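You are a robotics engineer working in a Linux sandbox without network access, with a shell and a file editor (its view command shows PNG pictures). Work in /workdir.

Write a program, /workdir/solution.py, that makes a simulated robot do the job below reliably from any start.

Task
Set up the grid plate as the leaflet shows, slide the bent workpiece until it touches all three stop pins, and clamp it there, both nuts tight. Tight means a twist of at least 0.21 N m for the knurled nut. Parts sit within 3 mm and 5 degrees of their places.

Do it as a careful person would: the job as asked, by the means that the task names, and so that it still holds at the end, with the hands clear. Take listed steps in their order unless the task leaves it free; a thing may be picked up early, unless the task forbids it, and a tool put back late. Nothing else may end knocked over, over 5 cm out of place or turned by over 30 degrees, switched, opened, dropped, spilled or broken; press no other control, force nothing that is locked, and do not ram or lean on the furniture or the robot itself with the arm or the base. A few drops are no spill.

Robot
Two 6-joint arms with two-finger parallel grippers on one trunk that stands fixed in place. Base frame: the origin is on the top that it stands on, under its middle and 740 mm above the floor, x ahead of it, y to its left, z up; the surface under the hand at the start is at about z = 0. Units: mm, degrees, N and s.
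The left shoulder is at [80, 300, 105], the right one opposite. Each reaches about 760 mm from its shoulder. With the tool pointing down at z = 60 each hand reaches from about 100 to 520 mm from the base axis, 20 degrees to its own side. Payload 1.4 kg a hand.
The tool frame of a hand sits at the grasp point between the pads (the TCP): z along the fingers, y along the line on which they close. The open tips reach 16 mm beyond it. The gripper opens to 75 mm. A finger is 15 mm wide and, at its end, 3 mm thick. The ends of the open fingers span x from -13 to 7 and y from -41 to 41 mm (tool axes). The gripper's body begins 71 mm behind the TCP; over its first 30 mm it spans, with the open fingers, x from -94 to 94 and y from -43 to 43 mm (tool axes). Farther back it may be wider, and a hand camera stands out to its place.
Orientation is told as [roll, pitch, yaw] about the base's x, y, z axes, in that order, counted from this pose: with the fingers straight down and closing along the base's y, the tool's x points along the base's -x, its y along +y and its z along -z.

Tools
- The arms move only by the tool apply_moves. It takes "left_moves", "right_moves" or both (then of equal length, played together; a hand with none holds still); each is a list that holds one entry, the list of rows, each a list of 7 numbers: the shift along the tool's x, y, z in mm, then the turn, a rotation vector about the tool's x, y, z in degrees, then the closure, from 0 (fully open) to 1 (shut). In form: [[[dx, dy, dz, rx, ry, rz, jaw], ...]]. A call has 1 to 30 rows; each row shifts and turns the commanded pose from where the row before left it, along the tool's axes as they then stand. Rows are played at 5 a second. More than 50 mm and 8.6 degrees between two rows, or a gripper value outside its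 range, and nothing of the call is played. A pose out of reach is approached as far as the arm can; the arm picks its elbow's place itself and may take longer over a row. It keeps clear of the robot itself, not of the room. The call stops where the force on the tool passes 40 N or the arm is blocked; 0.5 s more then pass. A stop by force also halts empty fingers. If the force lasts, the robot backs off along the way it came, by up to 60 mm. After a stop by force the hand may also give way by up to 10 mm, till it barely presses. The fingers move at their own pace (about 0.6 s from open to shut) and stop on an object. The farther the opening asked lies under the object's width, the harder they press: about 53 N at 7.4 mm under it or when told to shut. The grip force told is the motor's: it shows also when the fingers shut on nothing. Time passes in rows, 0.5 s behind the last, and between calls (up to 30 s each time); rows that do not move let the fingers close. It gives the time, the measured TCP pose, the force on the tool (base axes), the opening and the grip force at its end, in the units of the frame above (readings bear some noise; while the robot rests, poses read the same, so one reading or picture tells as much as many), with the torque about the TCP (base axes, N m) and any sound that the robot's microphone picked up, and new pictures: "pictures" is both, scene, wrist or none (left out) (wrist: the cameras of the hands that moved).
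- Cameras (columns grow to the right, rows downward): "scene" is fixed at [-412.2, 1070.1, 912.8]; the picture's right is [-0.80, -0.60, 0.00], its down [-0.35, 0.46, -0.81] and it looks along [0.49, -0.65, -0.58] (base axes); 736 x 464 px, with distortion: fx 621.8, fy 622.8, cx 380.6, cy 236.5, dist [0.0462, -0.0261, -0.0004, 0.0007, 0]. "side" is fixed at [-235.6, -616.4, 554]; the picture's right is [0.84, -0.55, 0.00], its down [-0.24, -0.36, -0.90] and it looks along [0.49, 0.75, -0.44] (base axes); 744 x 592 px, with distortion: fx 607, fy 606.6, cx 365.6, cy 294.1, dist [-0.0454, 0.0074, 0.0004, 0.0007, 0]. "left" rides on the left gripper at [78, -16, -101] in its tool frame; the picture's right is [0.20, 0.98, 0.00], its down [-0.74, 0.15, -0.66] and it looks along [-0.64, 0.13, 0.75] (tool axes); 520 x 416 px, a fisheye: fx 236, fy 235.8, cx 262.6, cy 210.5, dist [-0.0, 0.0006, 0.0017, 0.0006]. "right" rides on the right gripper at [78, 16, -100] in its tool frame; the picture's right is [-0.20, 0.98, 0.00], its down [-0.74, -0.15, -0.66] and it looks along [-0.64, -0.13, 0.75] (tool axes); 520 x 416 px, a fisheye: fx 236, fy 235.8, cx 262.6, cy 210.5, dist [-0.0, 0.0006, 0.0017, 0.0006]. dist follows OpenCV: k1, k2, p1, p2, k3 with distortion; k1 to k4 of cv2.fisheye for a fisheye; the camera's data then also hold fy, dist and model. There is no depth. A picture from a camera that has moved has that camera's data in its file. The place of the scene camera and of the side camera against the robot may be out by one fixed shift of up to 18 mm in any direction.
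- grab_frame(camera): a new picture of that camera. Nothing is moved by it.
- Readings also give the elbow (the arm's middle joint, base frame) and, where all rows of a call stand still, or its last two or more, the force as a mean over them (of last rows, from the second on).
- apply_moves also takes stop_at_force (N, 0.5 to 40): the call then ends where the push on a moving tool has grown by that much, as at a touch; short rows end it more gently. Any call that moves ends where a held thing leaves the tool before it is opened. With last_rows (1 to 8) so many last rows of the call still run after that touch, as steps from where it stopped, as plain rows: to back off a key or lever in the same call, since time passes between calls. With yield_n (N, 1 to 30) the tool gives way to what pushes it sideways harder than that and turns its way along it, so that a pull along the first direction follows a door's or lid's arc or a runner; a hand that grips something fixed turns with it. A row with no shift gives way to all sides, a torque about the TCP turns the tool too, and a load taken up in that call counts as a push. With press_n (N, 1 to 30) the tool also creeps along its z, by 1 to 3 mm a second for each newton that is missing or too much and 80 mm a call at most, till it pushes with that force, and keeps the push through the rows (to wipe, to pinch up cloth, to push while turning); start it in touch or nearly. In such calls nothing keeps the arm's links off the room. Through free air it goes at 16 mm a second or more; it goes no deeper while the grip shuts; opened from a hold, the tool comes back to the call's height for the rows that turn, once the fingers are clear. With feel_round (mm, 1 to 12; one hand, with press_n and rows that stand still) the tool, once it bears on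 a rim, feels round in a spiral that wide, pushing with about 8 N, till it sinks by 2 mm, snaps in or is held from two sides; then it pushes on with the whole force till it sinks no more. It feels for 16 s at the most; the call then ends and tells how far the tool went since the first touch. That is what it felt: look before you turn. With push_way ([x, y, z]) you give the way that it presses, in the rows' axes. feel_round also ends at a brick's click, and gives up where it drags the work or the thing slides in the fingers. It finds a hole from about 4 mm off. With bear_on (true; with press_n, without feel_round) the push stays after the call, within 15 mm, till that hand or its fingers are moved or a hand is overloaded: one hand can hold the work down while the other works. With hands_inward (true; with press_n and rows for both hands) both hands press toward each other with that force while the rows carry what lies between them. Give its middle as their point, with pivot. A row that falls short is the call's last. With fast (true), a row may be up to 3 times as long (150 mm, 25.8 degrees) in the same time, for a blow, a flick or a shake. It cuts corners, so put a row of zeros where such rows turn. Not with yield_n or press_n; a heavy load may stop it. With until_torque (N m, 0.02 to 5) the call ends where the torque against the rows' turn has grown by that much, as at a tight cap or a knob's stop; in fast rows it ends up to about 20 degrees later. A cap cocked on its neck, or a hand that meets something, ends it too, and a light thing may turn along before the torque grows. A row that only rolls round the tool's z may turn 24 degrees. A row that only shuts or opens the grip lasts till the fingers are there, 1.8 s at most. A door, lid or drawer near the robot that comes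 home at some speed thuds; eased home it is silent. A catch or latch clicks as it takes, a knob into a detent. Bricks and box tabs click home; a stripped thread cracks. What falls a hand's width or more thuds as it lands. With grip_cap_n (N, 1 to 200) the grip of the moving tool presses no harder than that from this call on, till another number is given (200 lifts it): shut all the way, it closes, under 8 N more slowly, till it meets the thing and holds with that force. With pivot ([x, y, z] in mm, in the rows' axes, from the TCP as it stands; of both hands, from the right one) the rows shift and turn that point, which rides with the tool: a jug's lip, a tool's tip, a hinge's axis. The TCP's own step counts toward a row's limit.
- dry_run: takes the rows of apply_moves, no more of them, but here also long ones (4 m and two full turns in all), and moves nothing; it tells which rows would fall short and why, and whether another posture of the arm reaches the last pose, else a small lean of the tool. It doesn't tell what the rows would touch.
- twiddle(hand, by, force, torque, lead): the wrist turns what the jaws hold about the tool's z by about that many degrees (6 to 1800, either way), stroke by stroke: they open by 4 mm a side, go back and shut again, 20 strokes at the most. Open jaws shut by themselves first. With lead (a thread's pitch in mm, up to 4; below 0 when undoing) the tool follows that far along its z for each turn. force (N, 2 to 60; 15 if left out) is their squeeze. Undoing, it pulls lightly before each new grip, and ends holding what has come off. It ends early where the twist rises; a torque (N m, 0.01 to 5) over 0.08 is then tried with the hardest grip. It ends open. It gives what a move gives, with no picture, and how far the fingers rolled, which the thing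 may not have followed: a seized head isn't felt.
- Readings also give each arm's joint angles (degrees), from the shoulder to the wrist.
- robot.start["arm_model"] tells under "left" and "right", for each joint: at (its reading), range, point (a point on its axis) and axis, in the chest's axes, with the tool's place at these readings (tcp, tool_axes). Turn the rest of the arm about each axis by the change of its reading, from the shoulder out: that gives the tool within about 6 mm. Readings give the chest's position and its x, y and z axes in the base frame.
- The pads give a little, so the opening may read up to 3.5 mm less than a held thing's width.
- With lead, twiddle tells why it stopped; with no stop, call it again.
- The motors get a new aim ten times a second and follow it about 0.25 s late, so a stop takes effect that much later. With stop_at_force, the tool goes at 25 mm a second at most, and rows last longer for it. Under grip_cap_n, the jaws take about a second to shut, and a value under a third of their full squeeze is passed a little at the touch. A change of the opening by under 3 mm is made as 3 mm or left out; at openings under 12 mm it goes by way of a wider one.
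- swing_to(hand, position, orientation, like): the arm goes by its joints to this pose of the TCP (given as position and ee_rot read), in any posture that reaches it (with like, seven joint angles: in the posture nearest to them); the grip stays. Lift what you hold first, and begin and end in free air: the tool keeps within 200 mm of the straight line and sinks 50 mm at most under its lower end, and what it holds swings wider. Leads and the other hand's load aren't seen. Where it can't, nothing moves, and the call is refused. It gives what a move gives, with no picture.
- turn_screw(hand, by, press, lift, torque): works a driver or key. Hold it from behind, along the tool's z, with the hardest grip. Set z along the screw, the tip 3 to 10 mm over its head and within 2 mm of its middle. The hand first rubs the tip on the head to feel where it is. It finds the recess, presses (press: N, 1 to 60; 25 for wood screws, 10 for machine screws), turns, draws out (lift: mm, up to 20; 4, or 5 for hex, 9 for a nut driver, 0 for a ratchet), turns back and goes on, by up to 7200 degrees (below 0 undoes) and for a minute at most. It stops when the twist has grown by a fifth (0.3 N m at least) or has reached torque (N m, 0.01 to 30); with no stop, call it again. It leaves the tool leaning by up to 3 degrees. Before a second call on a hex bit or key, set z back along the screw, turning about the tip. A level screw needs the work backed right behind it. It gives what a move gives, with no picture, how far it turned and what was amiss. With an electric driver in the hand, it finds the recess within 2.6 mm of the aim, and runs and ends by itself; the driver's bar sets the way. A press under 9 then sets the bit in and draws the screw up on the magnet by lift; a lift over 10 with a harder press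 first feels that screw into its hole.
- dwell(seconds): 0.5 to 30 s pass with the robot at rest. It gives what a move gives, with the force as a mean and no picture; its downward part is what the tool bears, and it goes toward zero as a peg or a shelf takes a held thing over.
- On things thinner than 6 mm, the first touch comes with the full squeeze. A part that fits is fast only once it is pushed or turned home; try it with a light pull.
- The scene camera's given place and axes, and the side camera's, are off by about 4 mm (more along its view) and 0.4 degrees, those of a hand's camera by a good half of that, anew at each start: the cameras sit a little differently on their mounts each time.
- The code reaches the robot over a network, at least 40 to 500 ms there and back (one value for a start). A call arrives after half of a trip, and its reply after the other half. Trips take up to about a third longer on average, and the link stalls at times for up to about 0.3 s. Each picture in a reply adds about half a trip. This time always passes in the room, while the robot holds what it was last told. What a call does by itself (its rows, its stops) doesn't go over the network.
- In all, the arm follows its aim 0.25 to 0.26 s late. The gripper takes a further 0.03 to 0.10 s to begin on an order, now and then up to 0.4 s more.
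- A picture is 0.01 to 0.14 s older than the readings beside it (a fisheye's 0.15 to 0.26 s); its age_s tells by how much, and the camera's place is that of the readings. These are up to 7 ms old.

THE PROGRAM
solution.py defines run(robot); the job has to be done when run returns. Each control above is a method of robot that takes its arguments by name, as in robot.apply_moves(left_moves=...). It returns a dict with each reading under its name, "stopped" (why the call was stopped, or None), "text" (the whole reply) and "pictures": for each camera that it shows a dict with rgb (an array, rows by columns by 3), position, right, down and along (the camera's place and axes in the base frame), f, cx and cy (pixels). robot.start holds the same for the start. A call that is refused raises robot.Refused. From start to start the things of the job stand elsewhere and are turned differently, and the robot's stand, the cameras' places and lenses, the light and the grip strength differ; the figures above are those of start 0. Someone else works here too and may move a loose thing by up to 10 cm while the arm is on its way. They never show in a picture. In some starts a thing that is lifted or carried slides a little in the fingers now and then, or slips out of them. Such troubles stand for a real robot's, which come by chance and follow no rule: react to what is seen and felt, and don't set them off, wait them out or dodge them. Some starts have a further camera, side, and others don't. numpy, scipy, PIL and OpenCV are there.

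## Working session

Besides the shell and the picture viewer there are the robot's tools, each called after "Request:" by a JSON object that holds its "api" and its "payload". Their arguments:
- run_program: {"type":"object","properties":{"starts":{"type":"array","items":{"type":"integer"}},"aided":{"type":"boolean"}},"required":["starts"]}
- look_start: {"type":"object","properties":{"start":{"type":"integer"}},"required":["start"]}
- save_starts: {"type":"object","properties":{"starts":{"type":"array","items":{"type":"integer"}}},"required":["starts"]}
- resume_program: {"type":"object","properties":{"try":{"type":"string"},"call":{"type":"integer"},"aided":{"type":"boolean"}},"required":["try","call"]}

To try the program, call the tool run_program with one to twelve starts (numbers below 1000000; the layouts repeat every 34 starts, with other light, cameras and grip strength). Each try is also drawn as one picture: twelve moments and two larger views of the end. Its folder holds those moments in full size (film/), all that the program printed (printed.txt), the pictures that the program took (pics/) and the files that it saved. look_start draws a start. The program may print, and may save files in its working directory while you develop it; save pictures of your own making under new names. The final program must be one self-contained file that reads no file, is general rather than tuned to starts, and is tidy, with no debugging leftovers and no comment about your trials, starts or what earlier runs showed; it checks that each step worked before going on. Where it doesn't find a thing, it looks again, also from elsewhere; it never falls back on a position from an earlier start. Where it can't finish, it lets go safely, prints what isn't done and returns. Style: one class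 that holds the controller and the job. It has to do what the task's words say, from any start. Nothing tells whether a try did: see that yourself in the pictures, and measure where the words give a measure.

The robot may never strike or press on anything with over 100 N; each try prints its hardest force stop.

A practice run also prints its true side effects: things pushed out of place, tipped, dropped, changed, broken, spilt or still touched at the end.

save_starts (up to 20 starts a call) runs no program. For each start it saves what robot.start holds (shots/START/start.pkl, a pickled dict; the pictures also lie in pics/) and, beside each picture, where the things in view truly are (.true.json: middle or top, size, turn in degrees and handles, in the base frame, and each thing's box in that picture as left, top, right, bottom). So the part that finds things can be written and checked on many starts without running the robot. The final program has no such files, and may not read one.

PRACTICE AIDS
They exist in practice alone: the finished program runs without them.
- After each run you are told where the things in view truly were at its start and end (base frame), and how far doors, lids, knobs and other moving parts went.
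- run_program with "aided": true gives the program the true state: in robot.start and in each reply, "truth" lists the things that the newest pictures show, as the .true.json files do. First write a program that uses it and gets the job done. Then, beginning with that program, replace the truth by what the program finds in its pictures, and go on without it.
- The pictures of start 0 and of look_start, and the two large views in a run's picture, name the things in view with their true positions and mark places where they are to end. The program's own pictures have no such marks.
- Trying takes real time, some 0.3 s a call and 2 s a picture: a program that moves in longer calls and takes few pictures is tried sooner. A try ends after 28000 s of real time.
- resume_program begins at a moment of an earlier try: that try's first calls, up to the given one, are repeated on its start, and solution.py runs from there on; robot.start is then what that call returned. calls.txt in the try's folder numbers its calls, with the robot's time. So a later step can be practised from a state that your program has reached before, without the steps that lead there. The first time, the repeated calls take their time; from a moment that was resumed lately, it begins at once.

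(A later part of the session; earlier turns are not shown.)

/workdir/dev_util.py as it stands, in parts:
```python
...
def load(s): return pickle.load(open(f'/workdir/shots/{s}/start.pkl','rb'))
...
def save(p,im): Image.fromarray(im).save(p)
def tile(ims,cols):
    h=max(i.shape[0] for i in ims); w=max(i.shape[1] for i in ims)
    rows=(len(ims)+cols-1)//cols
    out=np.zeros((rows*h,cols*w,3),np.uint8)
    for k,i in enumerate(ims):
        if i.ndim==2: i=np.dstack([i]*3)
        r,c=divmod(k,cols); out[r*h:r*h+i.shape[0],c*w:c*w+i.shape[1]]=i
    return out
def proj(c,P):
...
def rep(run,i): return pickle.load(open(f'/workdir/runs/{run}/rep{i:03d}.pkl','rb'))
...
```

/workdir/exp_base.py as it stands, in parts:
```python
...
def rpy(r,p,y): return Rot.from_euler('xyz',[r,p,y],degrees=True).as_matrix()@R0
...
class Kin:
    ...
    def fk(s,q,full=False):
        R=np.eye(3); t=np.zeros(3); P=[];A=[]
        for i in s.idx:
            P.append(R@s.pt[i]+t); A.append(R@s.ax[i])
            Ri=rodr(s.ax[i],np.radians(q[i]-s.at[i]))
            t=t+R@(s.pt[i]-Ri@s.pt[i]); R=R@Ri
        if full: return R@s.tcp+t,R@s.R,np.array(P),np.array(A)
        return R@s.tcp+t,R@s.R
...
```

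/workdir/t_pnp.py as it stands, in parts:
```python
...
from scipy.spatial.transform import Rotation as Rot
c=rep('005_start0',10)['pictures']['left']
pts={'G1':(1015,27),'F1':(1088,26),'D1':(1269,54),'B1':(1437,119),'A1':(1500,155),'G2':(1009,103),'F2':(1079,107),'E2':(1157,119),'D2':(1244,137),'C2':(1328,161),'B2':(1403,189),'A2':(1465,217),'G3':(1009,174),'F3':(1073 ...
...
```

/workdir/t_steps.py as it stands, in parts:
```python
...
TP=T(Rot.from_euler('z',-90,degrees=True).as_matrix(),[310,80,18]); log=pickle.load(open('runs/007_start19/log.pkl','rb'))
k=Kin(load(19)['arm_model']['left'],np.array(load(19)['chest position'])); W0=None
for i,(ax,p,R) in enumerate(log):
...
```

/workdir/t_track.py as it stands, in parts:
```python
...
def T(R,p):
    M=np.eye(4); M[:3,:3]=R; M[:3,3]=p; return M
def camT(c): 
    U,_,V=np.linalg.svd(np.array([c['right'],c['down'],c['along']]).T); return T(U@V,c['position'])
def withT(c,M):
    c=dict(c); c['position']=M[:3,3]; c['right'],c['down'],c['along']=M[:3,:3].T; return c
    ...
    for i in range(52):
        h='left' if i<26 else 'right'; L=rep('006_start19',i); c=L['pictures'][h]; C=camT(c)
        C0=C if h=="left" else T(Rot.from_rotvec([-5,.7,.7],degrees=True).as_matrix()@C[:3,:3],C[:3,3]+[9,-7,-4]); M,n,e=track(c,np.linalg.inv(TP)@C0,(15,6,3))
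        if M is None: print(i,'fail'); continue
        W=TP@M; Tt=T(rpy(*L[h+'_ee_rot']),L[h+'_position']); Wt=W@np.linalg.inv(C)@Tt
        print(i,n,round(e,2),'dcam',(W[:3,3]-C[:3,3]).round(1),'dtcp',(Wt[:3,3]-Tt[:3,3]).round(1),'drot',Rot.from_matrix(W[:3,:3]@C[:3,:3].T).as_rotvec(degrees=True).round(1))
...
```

View /workdir/tmp/a.png

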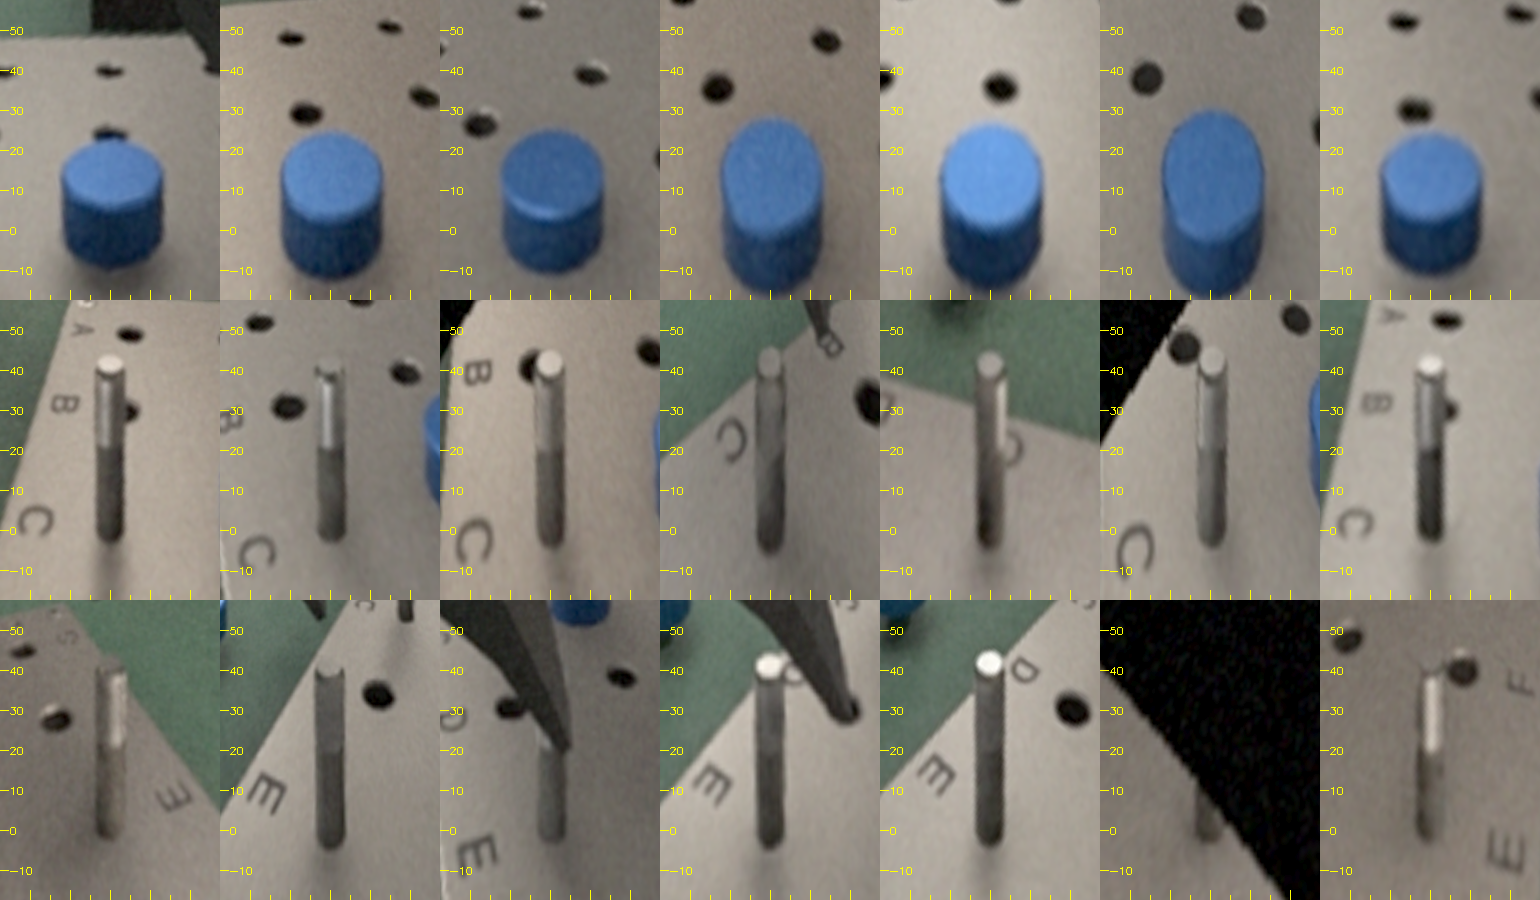

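```bash
cd /workdir; cat > t_fing.py <<'E'
from t_track import *
ims=[]
def tool(L,h):
    c=L['pictures'][h]; Tt=T(rpy(*L[h+'_ee_rot']),L[h+'_position']); return withT(c,np.linalg.inv(Tt)@camT(c))
def crop(c,w):
    x0,y0,x1,y1,s=170,150,350,270,4
    im=cv2.resize(c['rgb'][y0:y1,x0:x1],None,fx=s,fy=s,interpolation=cv2.INTER_CUBIC); im=(255*(im/255.)**0.55).astype(np.uint8)
    for sg in (1,-1):
        for P in ([7,w/2,16],[-8,w/2,16],[7,w/2+3,16],[7,w/2,0],[7,w/2,-20],[-20,w/2,4]):
            u=proj(c,np.array(P)*[1,sg,1]); cv2.circle(im,(int((u[0]+.5-x0)*s),int((u[1]+.5-y0)*s)),2,(255,0,0),-1)
    return im
for run,i,h in (('006_start19',0,'left'),('006_start19',30,'right'),('005_start0',10,'left'),('004_start0',10,'left')):
    L=rep(run,i); c=tool(L,h); print(c['position'].round(2),c['along'].round(3),c['right'].round(3)); ims.append(crop(c,L[h+'_width']))
save('tmp/a.png',tile(ims,2))
for h in ('left','right'):
    A=np.array([np.r_[tool(load(s),h)['position'],tool(load(s),h)['along']] for s in range(34)]); print(A.mean(0).round(3),A.std(0).round(3))
    B=np.array([np.r_[Kin(load(s)['arm_model'][h],np.array(load(s)['chest position'])).fk(np.array([0,0,0,90,90,90,0.]),True)[2].ravel(),Kin(load(s)['arm_model'][h],np.array(load(s)['chest position'])).fk(np.array([0,0,0,90,90,90,0.]))[0]] for s in range(34)]); print(B.mean(0).round(2),B.std(0).max())
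print({(load(s)['pictures'][h]['f'],load(s)['pictures'][h]['cx'],tuple(load(s)['pictures'][h]['dist'])) for s in range(34) for h in ('left','right')})
E
python3 t_fing.py
```

```text
[  78.08  -16.55 -100.19] [-0.643  0.134  0.754] [ 0.202  0.979 -0.002]
[  78.97   15.52 -100.08] [-0.643 -0.135  0.754] [-0.204  0.979  0.001]
[  78.54  -16.6  -100.13] [-0.643  0.133  0.754] [ 0.203  0.979 -0.   ]
[  78.25  -16.44 -100.3 ] [-0.642  0.133  0.755] [0.203 0.979 0.   ]
[  78.221  -16.205 -100.364   -0.643    0.133    0.754] [0.369 0.265 0.19  0.001 0.001 0.001]
[ 59.98 300.01  64.1   79.98 299.99 105.    79.96 299.99 369.04 324.96
 299.97 429.03 364.46 300.   355.03 324.96 300.   319.73 280.97 300.01
 188.74] 0.13340455669206336
[  78.269   16.144 -100.464   -0.643   -0.133    0.754] [0.604 0.744 0.12  0.001 0.001 0.001]
[  59.98 -299.99   64.1    79.98 -299.96  105.     79.96 -299.97  369.04
  324.96 -299.97  429.04  364.46 -299.99  355.04  324.95 -299.99  319.73
  280.96 -300.    188.74] 0.12201471058652603
{(236.0, 262.6, (np.float64(-0.0), np.float64(0.0006), np.float64(0.0017), np.float64(0.0006)))}
```

View /workdir/tmp/a.png

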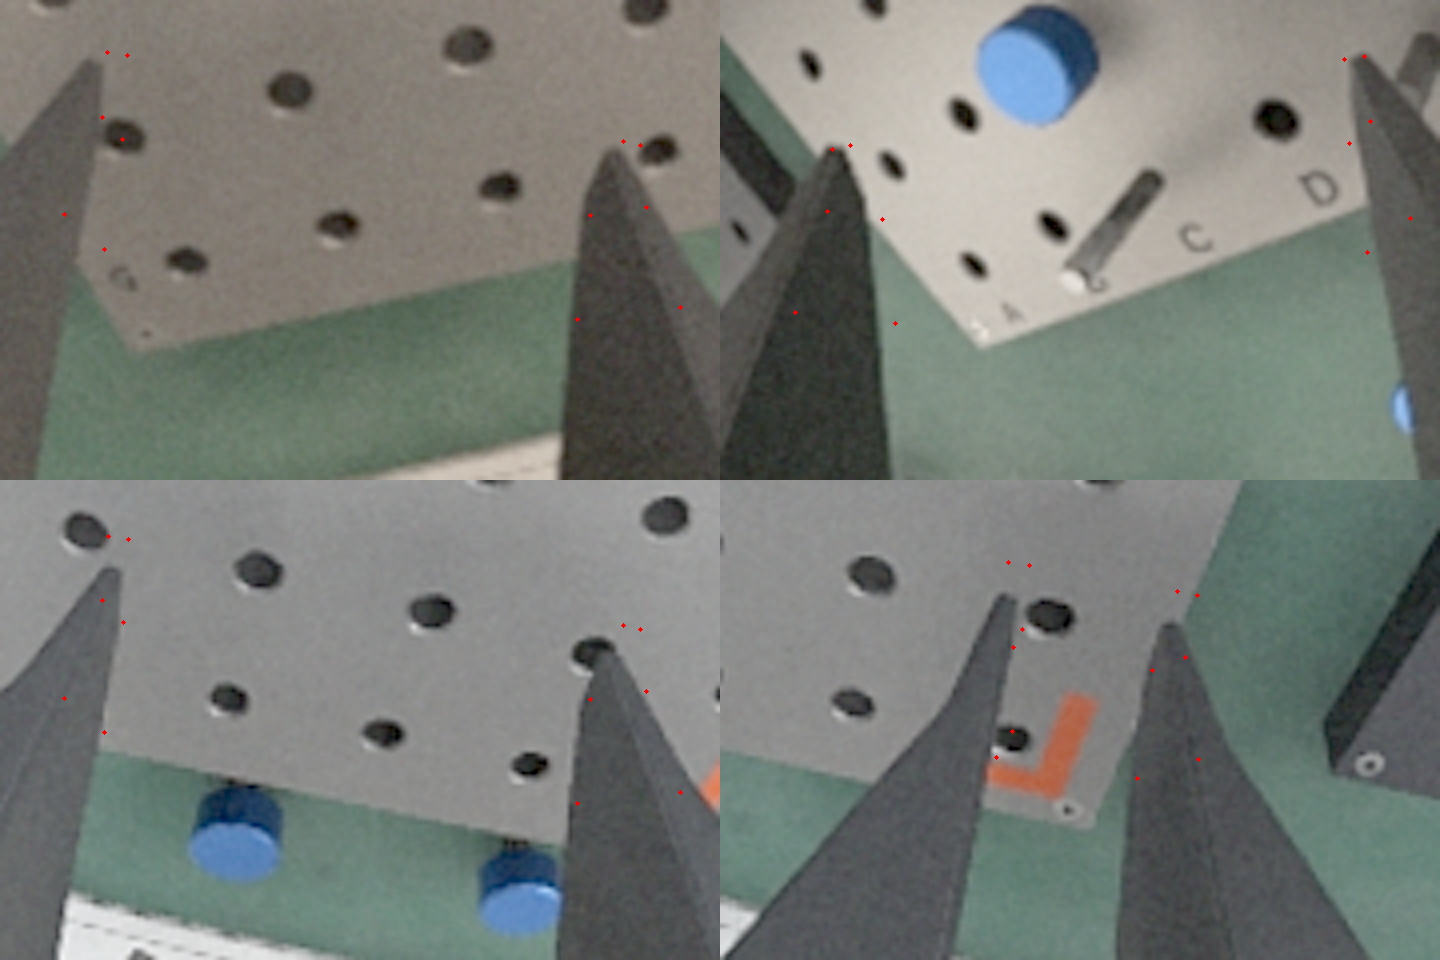

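```bash
cd /workdir; cat > t_fing2.py <<'E'
from t_track import *
def mount(h):
    s=1 if h=='left' else -1
    al=np.array([-0.643,0.133*s,0.754]); al/=np.linalg.norm(al); rt=np.array([0.203*s,0.979,0]); rt-=al*(al@rt); rt/=np.linalg.norm(rt)
    return T(np.array([rt,np.cross(al,rt),al]).T,[78.25,-16.2*s,-100.4])
def curves(g,w):
    x0,x1,t0,s1,s2,dx,dz=g; out=[]
    for sg in (1,-1):
        a=np.array([[x0,w/2+t0+s1*d+s2*d*d,16-d] for d in np.arange(2,32,2.)])
        b=np.array([[x0+(x1-x0)*f,w/2,16] for f in np.linspace(.15,.85,5)])
        c=np.array([[x1-d,w/2,16-dx*d-dz*d*d] for d in np.arange(3,45,3.)])
        t=np.array([[x0,w/2+t0*f,16] for f in (.35,.5,.65)])
        for k in (a,b,c,t): out.append(k*[1,sg,1])
    return out
def meas(c,M,cs,w,reach):
    img=cv2.GaussianBlur(np.sqrt(c['rgb'].astype(np.float32)),(0,0),0.7); cc=withT(c,M); U=[];N=[]
    for j,k in enumerate(cs):
        u=proj(cc,k); t=np.gradient(u,axis=0); n=t[:,::-1]*[1,-1]; n/=np.linalg.norm(n,axis=1)[:,None]
        ins=proj(cc,np.array([0,np.sign(k[0,1])*(w/2+5),-8])); n*=np.sign(np.sum((u.mean(0)-ins)*n.mean(0))); U.append(u);N.append(n)
    U=np.vstack(U);N=np.vstack(N); s=np.arange(-reach-1,reach+1.1,.5); P=(U[:,None]+N[:,None]*s[None,:,None]).astype(np.float32)
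    v=cv2.remap(img,P[...,0],P[...,1],cv2.INTER_LINEAR); f=v.mean(2)+2*np.abs(v[...,1]-v[...,0]); g=f[:,4:]-f[:,:-4]; i=np.clip(g.argmax(1),1,g.shape[1]-2); r=np.arange(len(U))
    a,b,d=g[r,i-1],g[r,i],g[r,i+1]; off=s[i+2]+.5*np.clip(.5*(a-d)/np.minimum(a-2*b+d,-1e-6),-1,1)
    return U+N*off[:,None],N,np.clip(b/1.5,0,1)*(b>0.5)
data=[(h,load(s)['pictures'][h],75.) for s in range(34) for h in ('left','right')]
g=np.array([6,-9,3,.3,.005,.8,0]); off=np.zeros((68,3))
def Mx(h,o): M=mount(h); M[:3,3]+=o; return M
for it,reach in enumerate((12,8,5,4,3,2,2)):
    obs=[meas(c,Mx(h,o),curves(g,w),w,reach) for (h,c,w),o in zip(data,off)]
    def res1(g,o,i):
        h,c,w=data[i]; U,N,W=obs[i]; return W*np.sum((proj(withT(c,Mx(h,o)),np.vstack(curves(g,w)))-U)*N,1)
    for rep_ in range(2):
        for i in range(68): off[i]=least_squares(lambda o:np.r_[res1(g,o,i),o*.05],off[i],loss='cauchy',f_scale=max(.4,reach/4)).x
        m=np.median(off,0)*[1,0,1]; off-=m
        g=least_squares(lambda g:np.concatenate([res1(g,off[i],i) for i in range(0,68)]),g,loss='cauchy',f_scale=max(.4,reach/4),x_scale=[1,1,1,.05,.002,.05,.002],max_nfev=8).x
    e=np.concatenate([res1(g,off[i],i)[obs[i][2]>.9] for i in range(68)]); print(g.round(4),m.round(2),off.mean(0).round(2),off.std(0).round(2),np.median(np.abs(e)).round(2))
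print(off[:2].round(1),off[38:40].round(1)); print(np.linalg.norm(off,axis=1).round(1))
ims=[]
for i in (0,1,8,9,38,39):
    h,c,w=data[i]; x0,y0,x1,y1,s=160,155,360,275,3
    im=cv2.resize(c['rgb'][y0:y1,x0:x1],None,fx=s,fy=s,interpolation=cv2.INTER_CUBIC); im=(255*(im/255.)**0.55).astype(np.uint8)
    for u in proj(withT(c,Mx(h,off[i])),np.vstack(curves(g,w))): cv2.circle(im,(int((u[0]+.5-x0)*s),int((u[1]+.5-y0)*s)),1,(255,0,0),-1)
    ims.append(im)
save('tmp/a.png',tile(ims,2))
E
time python3 t_fing2.py
```

```text
[ 6.0152e+00 -2.5347e+00  3.5605e+00  3.7100e-02  3.4000e-03  1.0895e+00
  3.2000e-03] [-0.39  0.    0.97] [0.39 0.46 0.16] [2.08 1.56 2.22] 0.4
[ 6.2440e+00 -3.3542e+00  3.0612e+00  1.3530e-01  1.6000e-03  1.1171e+00
  6.3000e-03] [-0.11  0.    0.54] [0.44 0.44 0.08] [2.06 1.5  2.33] 0.35
[ 6.1821e+00 -3.2185e+00  3.0175e+00  1.4270e-01  1.4000e-03  1.0848e+00
  7.8000e-03] [-0.17  0.    0.67] [0.44 0.44 0.02] [2.07 1.5  2.35] 0.35
[ 6.1823e+00 -3.2817e+00  3.0237e+00  1.4280e-01  1.4000e-03  1.0940e+00
  7.4000e-03] [-0.18  0.    0.66] [0.44 0.44 0.04] [2.08 1.5  2.36] 0.34
[ 6.1689e+00 -3.4765e+00  3.0267e+00  1.4360e-01  1.4000e-03  1.1281e+00
  6.2000e-03] [-0.18  0.    0.64] [0.44 0.44 0.06] [2.08 1.5  2.36] 0.32
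[ 6.1478e+00 -3.5769e+00  3.0446e+00  1.4340e-01  1.4000e-03  1.1460e+00
  5.4000e-03] [-0.18  0.    0.64] [0.43 0.44 0.05] [2.08 1.5  2.37] 0.3
[ 6.1547e+00 -3.5048e+00  3.0495e+00  1.4310e-01  1.5000e-03  1.1379e+00
  5.6000e-03] [-0.18  0.    0.65] [0.45 0.45 0.03] [2.08 1.5  2.38] 0.31
[[ 6.   0.6 -1.9]
 [ 1.7  0.7 -1.6]] [[-0.4  3.   1.4]
 [-2.  -1.1  2.1]]
[6.3 2.5 2.6 2.1 4.5 2.5 3.3 3.7 5.6 2.3 3.8 3.2 3.1 3.5 1.2 5.2 3.4 3.4
 4.5 2.3 4.  2.5 3.5 1.8 1.1 3.  5.3 2.7 1.4 2.2 3.5 6.4 0.6 3.3 3.6 2.1
 3.5 1.2 3.3 3.1 5.3 3.3 5.5 3.3 2.2 3.9 3.6 3.5 1.6 1.9 2.2 3.2 3.5 7.4
 1.5 2.1 3.4 2.9 7.2 2.7 3.5 5.2 4.3 2.7 1.6 3.2 2.3 1.7]
real	0m15.363s
user	0m19.806s
sys	0m0.723s
```

View /workdir/tmp/a.png

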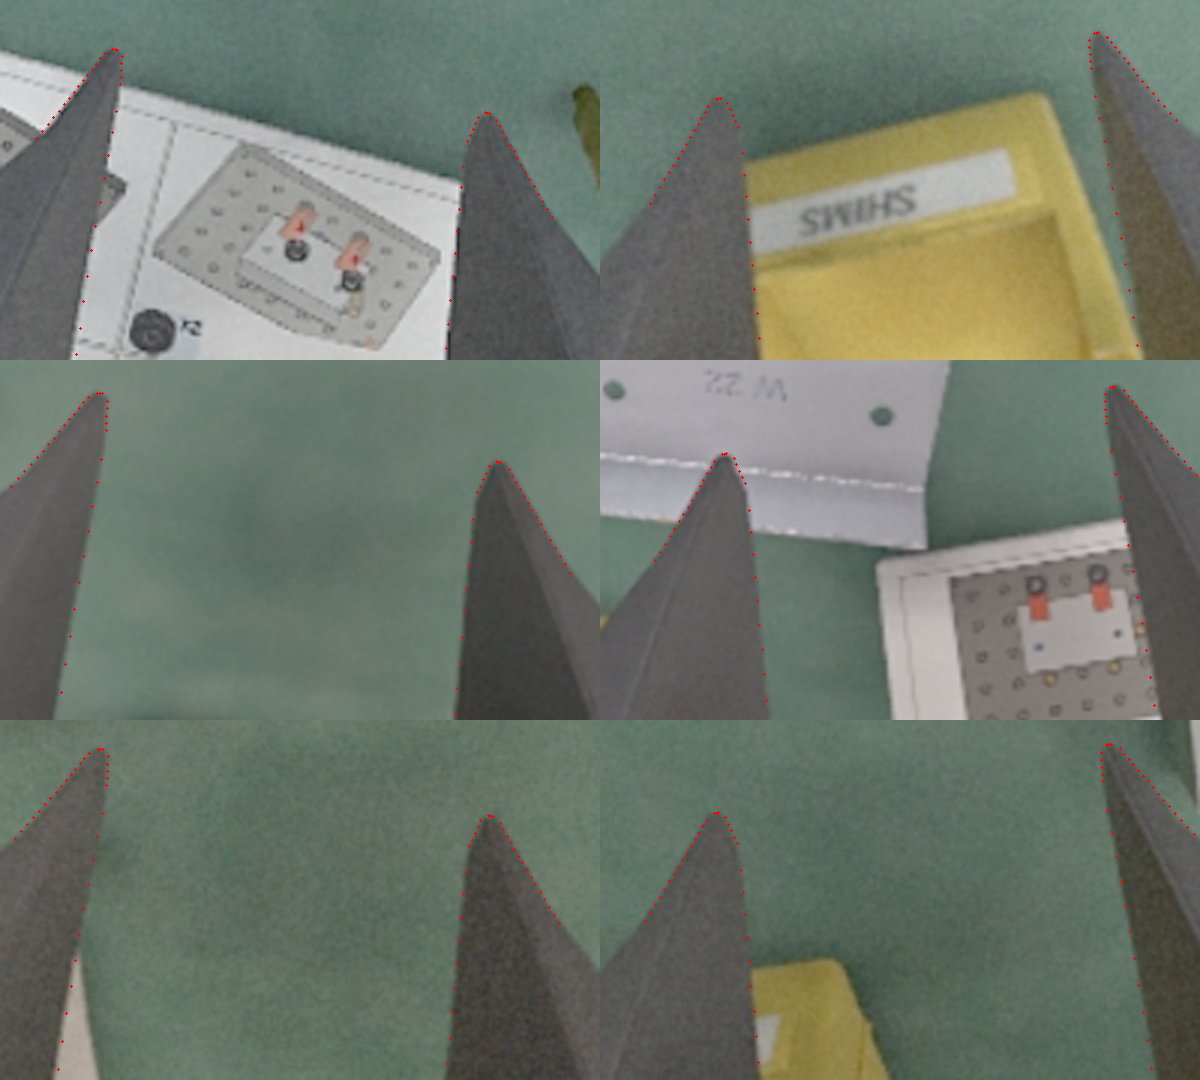

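```bash
cd /workdir && ls && cat dev_util.py && cat exp_base.py
```

```text
dev_util.py
exp_base.py
kin.py
pics
runs
shots
solution.py
start0
t_fing.py
t_fing2.py
t_geo.py
t_grip.py
t_holes.py
t_model.py
t_model2.py
t_pnp.py
t_steps.py
t_track.py
tmp
import pickle, json, numpy as np, cv2
from PIL import Image
def load(s): return pickle.load(open(f'/workdir/shots/{s}/start.pkl','rb'))
def truth(s): return json.load(open(f'/workdir/shots/{s}/pics/000_scene.true.json'))['things']
def save(p,im): Image.fromarray(im).save(p)
def tile(ims,cols):
    h=max(i.shape[0] for i in ims); w=max(i.shape[1] for i in ims)
    rows=(len(ims)+cols-1)//cols
    out=np.zeros((rows*h,cols*w,3),np.uint8)
    for k,i in enumerate(ims):
        if i.ndim==2: i=np.dstack([i]*3)
        r,c=divmod(k,cols); out[r*h:r*h+i.shape[0],c*w:c*w+i.shape[1]]=i
    return out
def proj(c,P):
    P=np.asarray(P,float); d=P-np.asarray(c['position'])
    x=d@np.asarray(c['right']); y=d@np.asarray(c['down']); z=d@np.asarray(c['along']); k=c['dist']
    if c['model']=='fisheye':
        r=np.hypot(x,y)+1e-9; th=np.arctan2(r,z); t2=th*th
        s=th*(1+t2*(k[0]+t2*(k[1]+t2*(k[2]+t2*k[3]))))/r; u=x*s; v=y*s
    else:
        x=x/z;y=y/z;r2=x*x+y*y; g=1+r2*(k[0]+r2*(k[1]+r2*k[4]))
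        u=x*g+2*k[2]*x*y+k[3]*(r2+2*x*x); v=y*g+k[2]*(r2+2*y*y)+2*k[3]*x*y
    return np.stack([c['f']*u+c['cx'],c['fy']*v+c['cy']],-1)
def rect(c,o,u,v,w,h,s,interp=cv2.INTER_CUBIC):
    a,b=np.meshgrid((np.arange(w)-w/2)*s,(np.arange(h)-h/2)*s)
    uv=proj(c,np.asarray(o)+a[...,None]*np.asarray(u)+b[...,None]*np.asarray(v)).astype(np.float32)
    return cv2.remap(c['rgb'],uv[...,0],uv[...,1],interp)
def rep(run,i): return pickle.load(open(f'/workdir/runs/{run}/rep{i:03d}.pkl','rb'))
def top(c,z=0,x0=-100,x1=800,y0=-750,y1=850,s=2.0,grid=True):
    w=int((y1-y0)/s); h=int((x1-x0)/s)
    im=rect(c,[(x0+x1)/2,(y0+y1)/2,z],[0,-1,0],[-1,0,0],w,h,s,cv2.INTER_LINEAR).copy()
    if grid:
        for y in range(-700,801,100):
            u=int((y1-y)/s); cv2.line(im,(u,0),(u,8),(255,255,0)); cv2.putText(im,str(y),(u-12,20),0,0.35,(255,255,0))
        for x in range(0,801,100):
            v=int((x1-x)/s); cv2.line(im,(0,v),(8,v),(255,255,0)); cv2.putText(im,str(x),(10,v+4),0,0.35,(255,255,0))
    return im
import numpy as np, pickle
from scipy.spatial.transform import Rotation as Rot
R0=np.diag([-1.,1,-1])
def rpy(r,p,y): return Rot.from_euler('xyz',[r,p,y],degrees=True).as_matrix()@R0
def torpy(R): return Rot.from_matrix(R@R0).as_euler('xyz',degrees=True)
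def rodr(ax,a):
    K=np.array([[0,-ax[2],ax[1]],[ax[2],0,-ax[0]],[-ax[1],ax[0],0]])
    return np.eye(3)+np.sin(a)*K+(1-np.cos(a))*K@K
class Kin:
    def __init__(s,m,chest):
        s.at=np.array(m['at']); s.rng=np.array(m['range']); s.pt=np.array(m['point'])+chest
        s.ax=np.array(m['axis']); n=np.linalg.norm(s.ax,axis=1); s.ax[n>0]/=n[n>0,None]
        s.tcp=np.array(m['tcp'])+chest; U,_,V=np.linalg.svd(np.array(m['tool_axes']).T); s.R=U@V
        s.idx=[i for i in range(7) if n[i]>0]
    def fk(s,q,full=False):
        R=np.eye(3); t=np.zeros(3); P=[];A=[]
        for i in s.idx:
            P.append(R@s.pt[i]+t); A.append(R@s.ax[i])
            Ri=rodr(s.ax[i],np.radians(q[i]-s.at[i]))
            t=t+R@(s.pt[i]-Ri@s.pt[i]); R=R@Ri
        if full: return R@s.tcp+t,R@s.R,np.array(P),np.array(A)
        return R@s.tcp+t,R@s.R
    def ik(s,p,R,q0=None):
        q=np.array(s.at if q0 is None else q0,float)
        for it in range(60):
            pp,RR,P,A=s.fk(q,True)
            e=np.r_[p-pp,200*Rot.from_matrix(R@RR.T).as_rotvec()]
            if np.linalg.norm(e)<0.05: break
            J=np.vstack([np.cross(A,pp-P).T,200*A.T])
            d=np.degrees(np.linalg.solve(J.T@J+25*np.eye(6),J.T@e))
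            d*=min(1,20/np.abs(d).max())
            q[s.idx]+=d; q=np.clip(q,s.rng[:,0],s.rng[:,1])
        return q,np.linalg.norm(e)
class X:
    def __init__(s,robot):
        s.r=robot; s.last=robot.start; s.jaw={'left':0,'right':0}; s.n=0
        s.cmd={h:s.meas(h) for h in ('left','right')}
        s.kin={h:Kin(robot.start['arm_model'][h],np.array(robot.start['chest position'])) for h in ('left','right')} if 'arm_model' in robot.start else None
    def meas(s,h): return np.array(s.last[h+'_position'],float), rpy(*s.last[h+'_ee_rot'])
    def rows(s,h,p,R,step=30,astep=7,jaw=None):
        p0,Ra=s.cmd[h]; rv=Rot.from_matrix(Ra.T@R).as_rotvec(degrees=True)
        n=int(max(1,np.ceil(np.linalg.norm(p-p0)/step),np.ceil(np.linalg.norm(rv)/astep)))
        if jaw is not None: s.jaw[h]=jaw
        out=[]
        for i in range(n):
            Ri=Ra@Rot.from_rotvec(rv*i/n,degrees=True).as_matrix()
            out.append([*(Ri.T@(p-p0)/n),*(rv/n),s.jaw[h]])
        return [[float(v) for v in r] for r in out]
    def go(s,h,p,R,pic=None,step=30,jaw=None,still=0,**kw):
        p=np.array(p,float)
        if s.kin:
            q,e=s.kin[h].ik(p,R,s.last[h+'_joint angles'])
            if e>0.5: print('UNREACHABLE',p,torpy(R),q.round(1),e); return
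        rows=s.rows(h,p,R,step,jaw=jaw)+[[0]*6+[s.jaw[h]]]*still
        while rows:
            a,rows=rows[:30],rows[30:]
            s.last=s.r.apply_moves(**{h+'_moves':[a]},pictures=(pic if pic and not rows else 'none'),**kw)
        s.cmd[h]=(p,R); s.show(h); 
        if pic: s.keep()
        return s.last
    def keep(s):
        pickle.dump({k:v for k,v in s.last.items()},open(f'rep{s.n:03d}.pkl','wb')); s.n+=1
    def show(s,h):
        p,R=s.meas(h); pc,Rc=s.cmd[h]; L=s.last
        print(f"t{L['t']:.1f} {h} cmd {pc.round(1)} {torpy(Rc).round(1)} err {(p-pc).round(1)} {Rot.from_matrix(R@Rc.T).as_rotvec(degrees=True).round(1)} F {L[h+'_wrist_force']} w {L[h+'_width']} q {L[h+'_joint angles']} stop {L['stopped']}")
```

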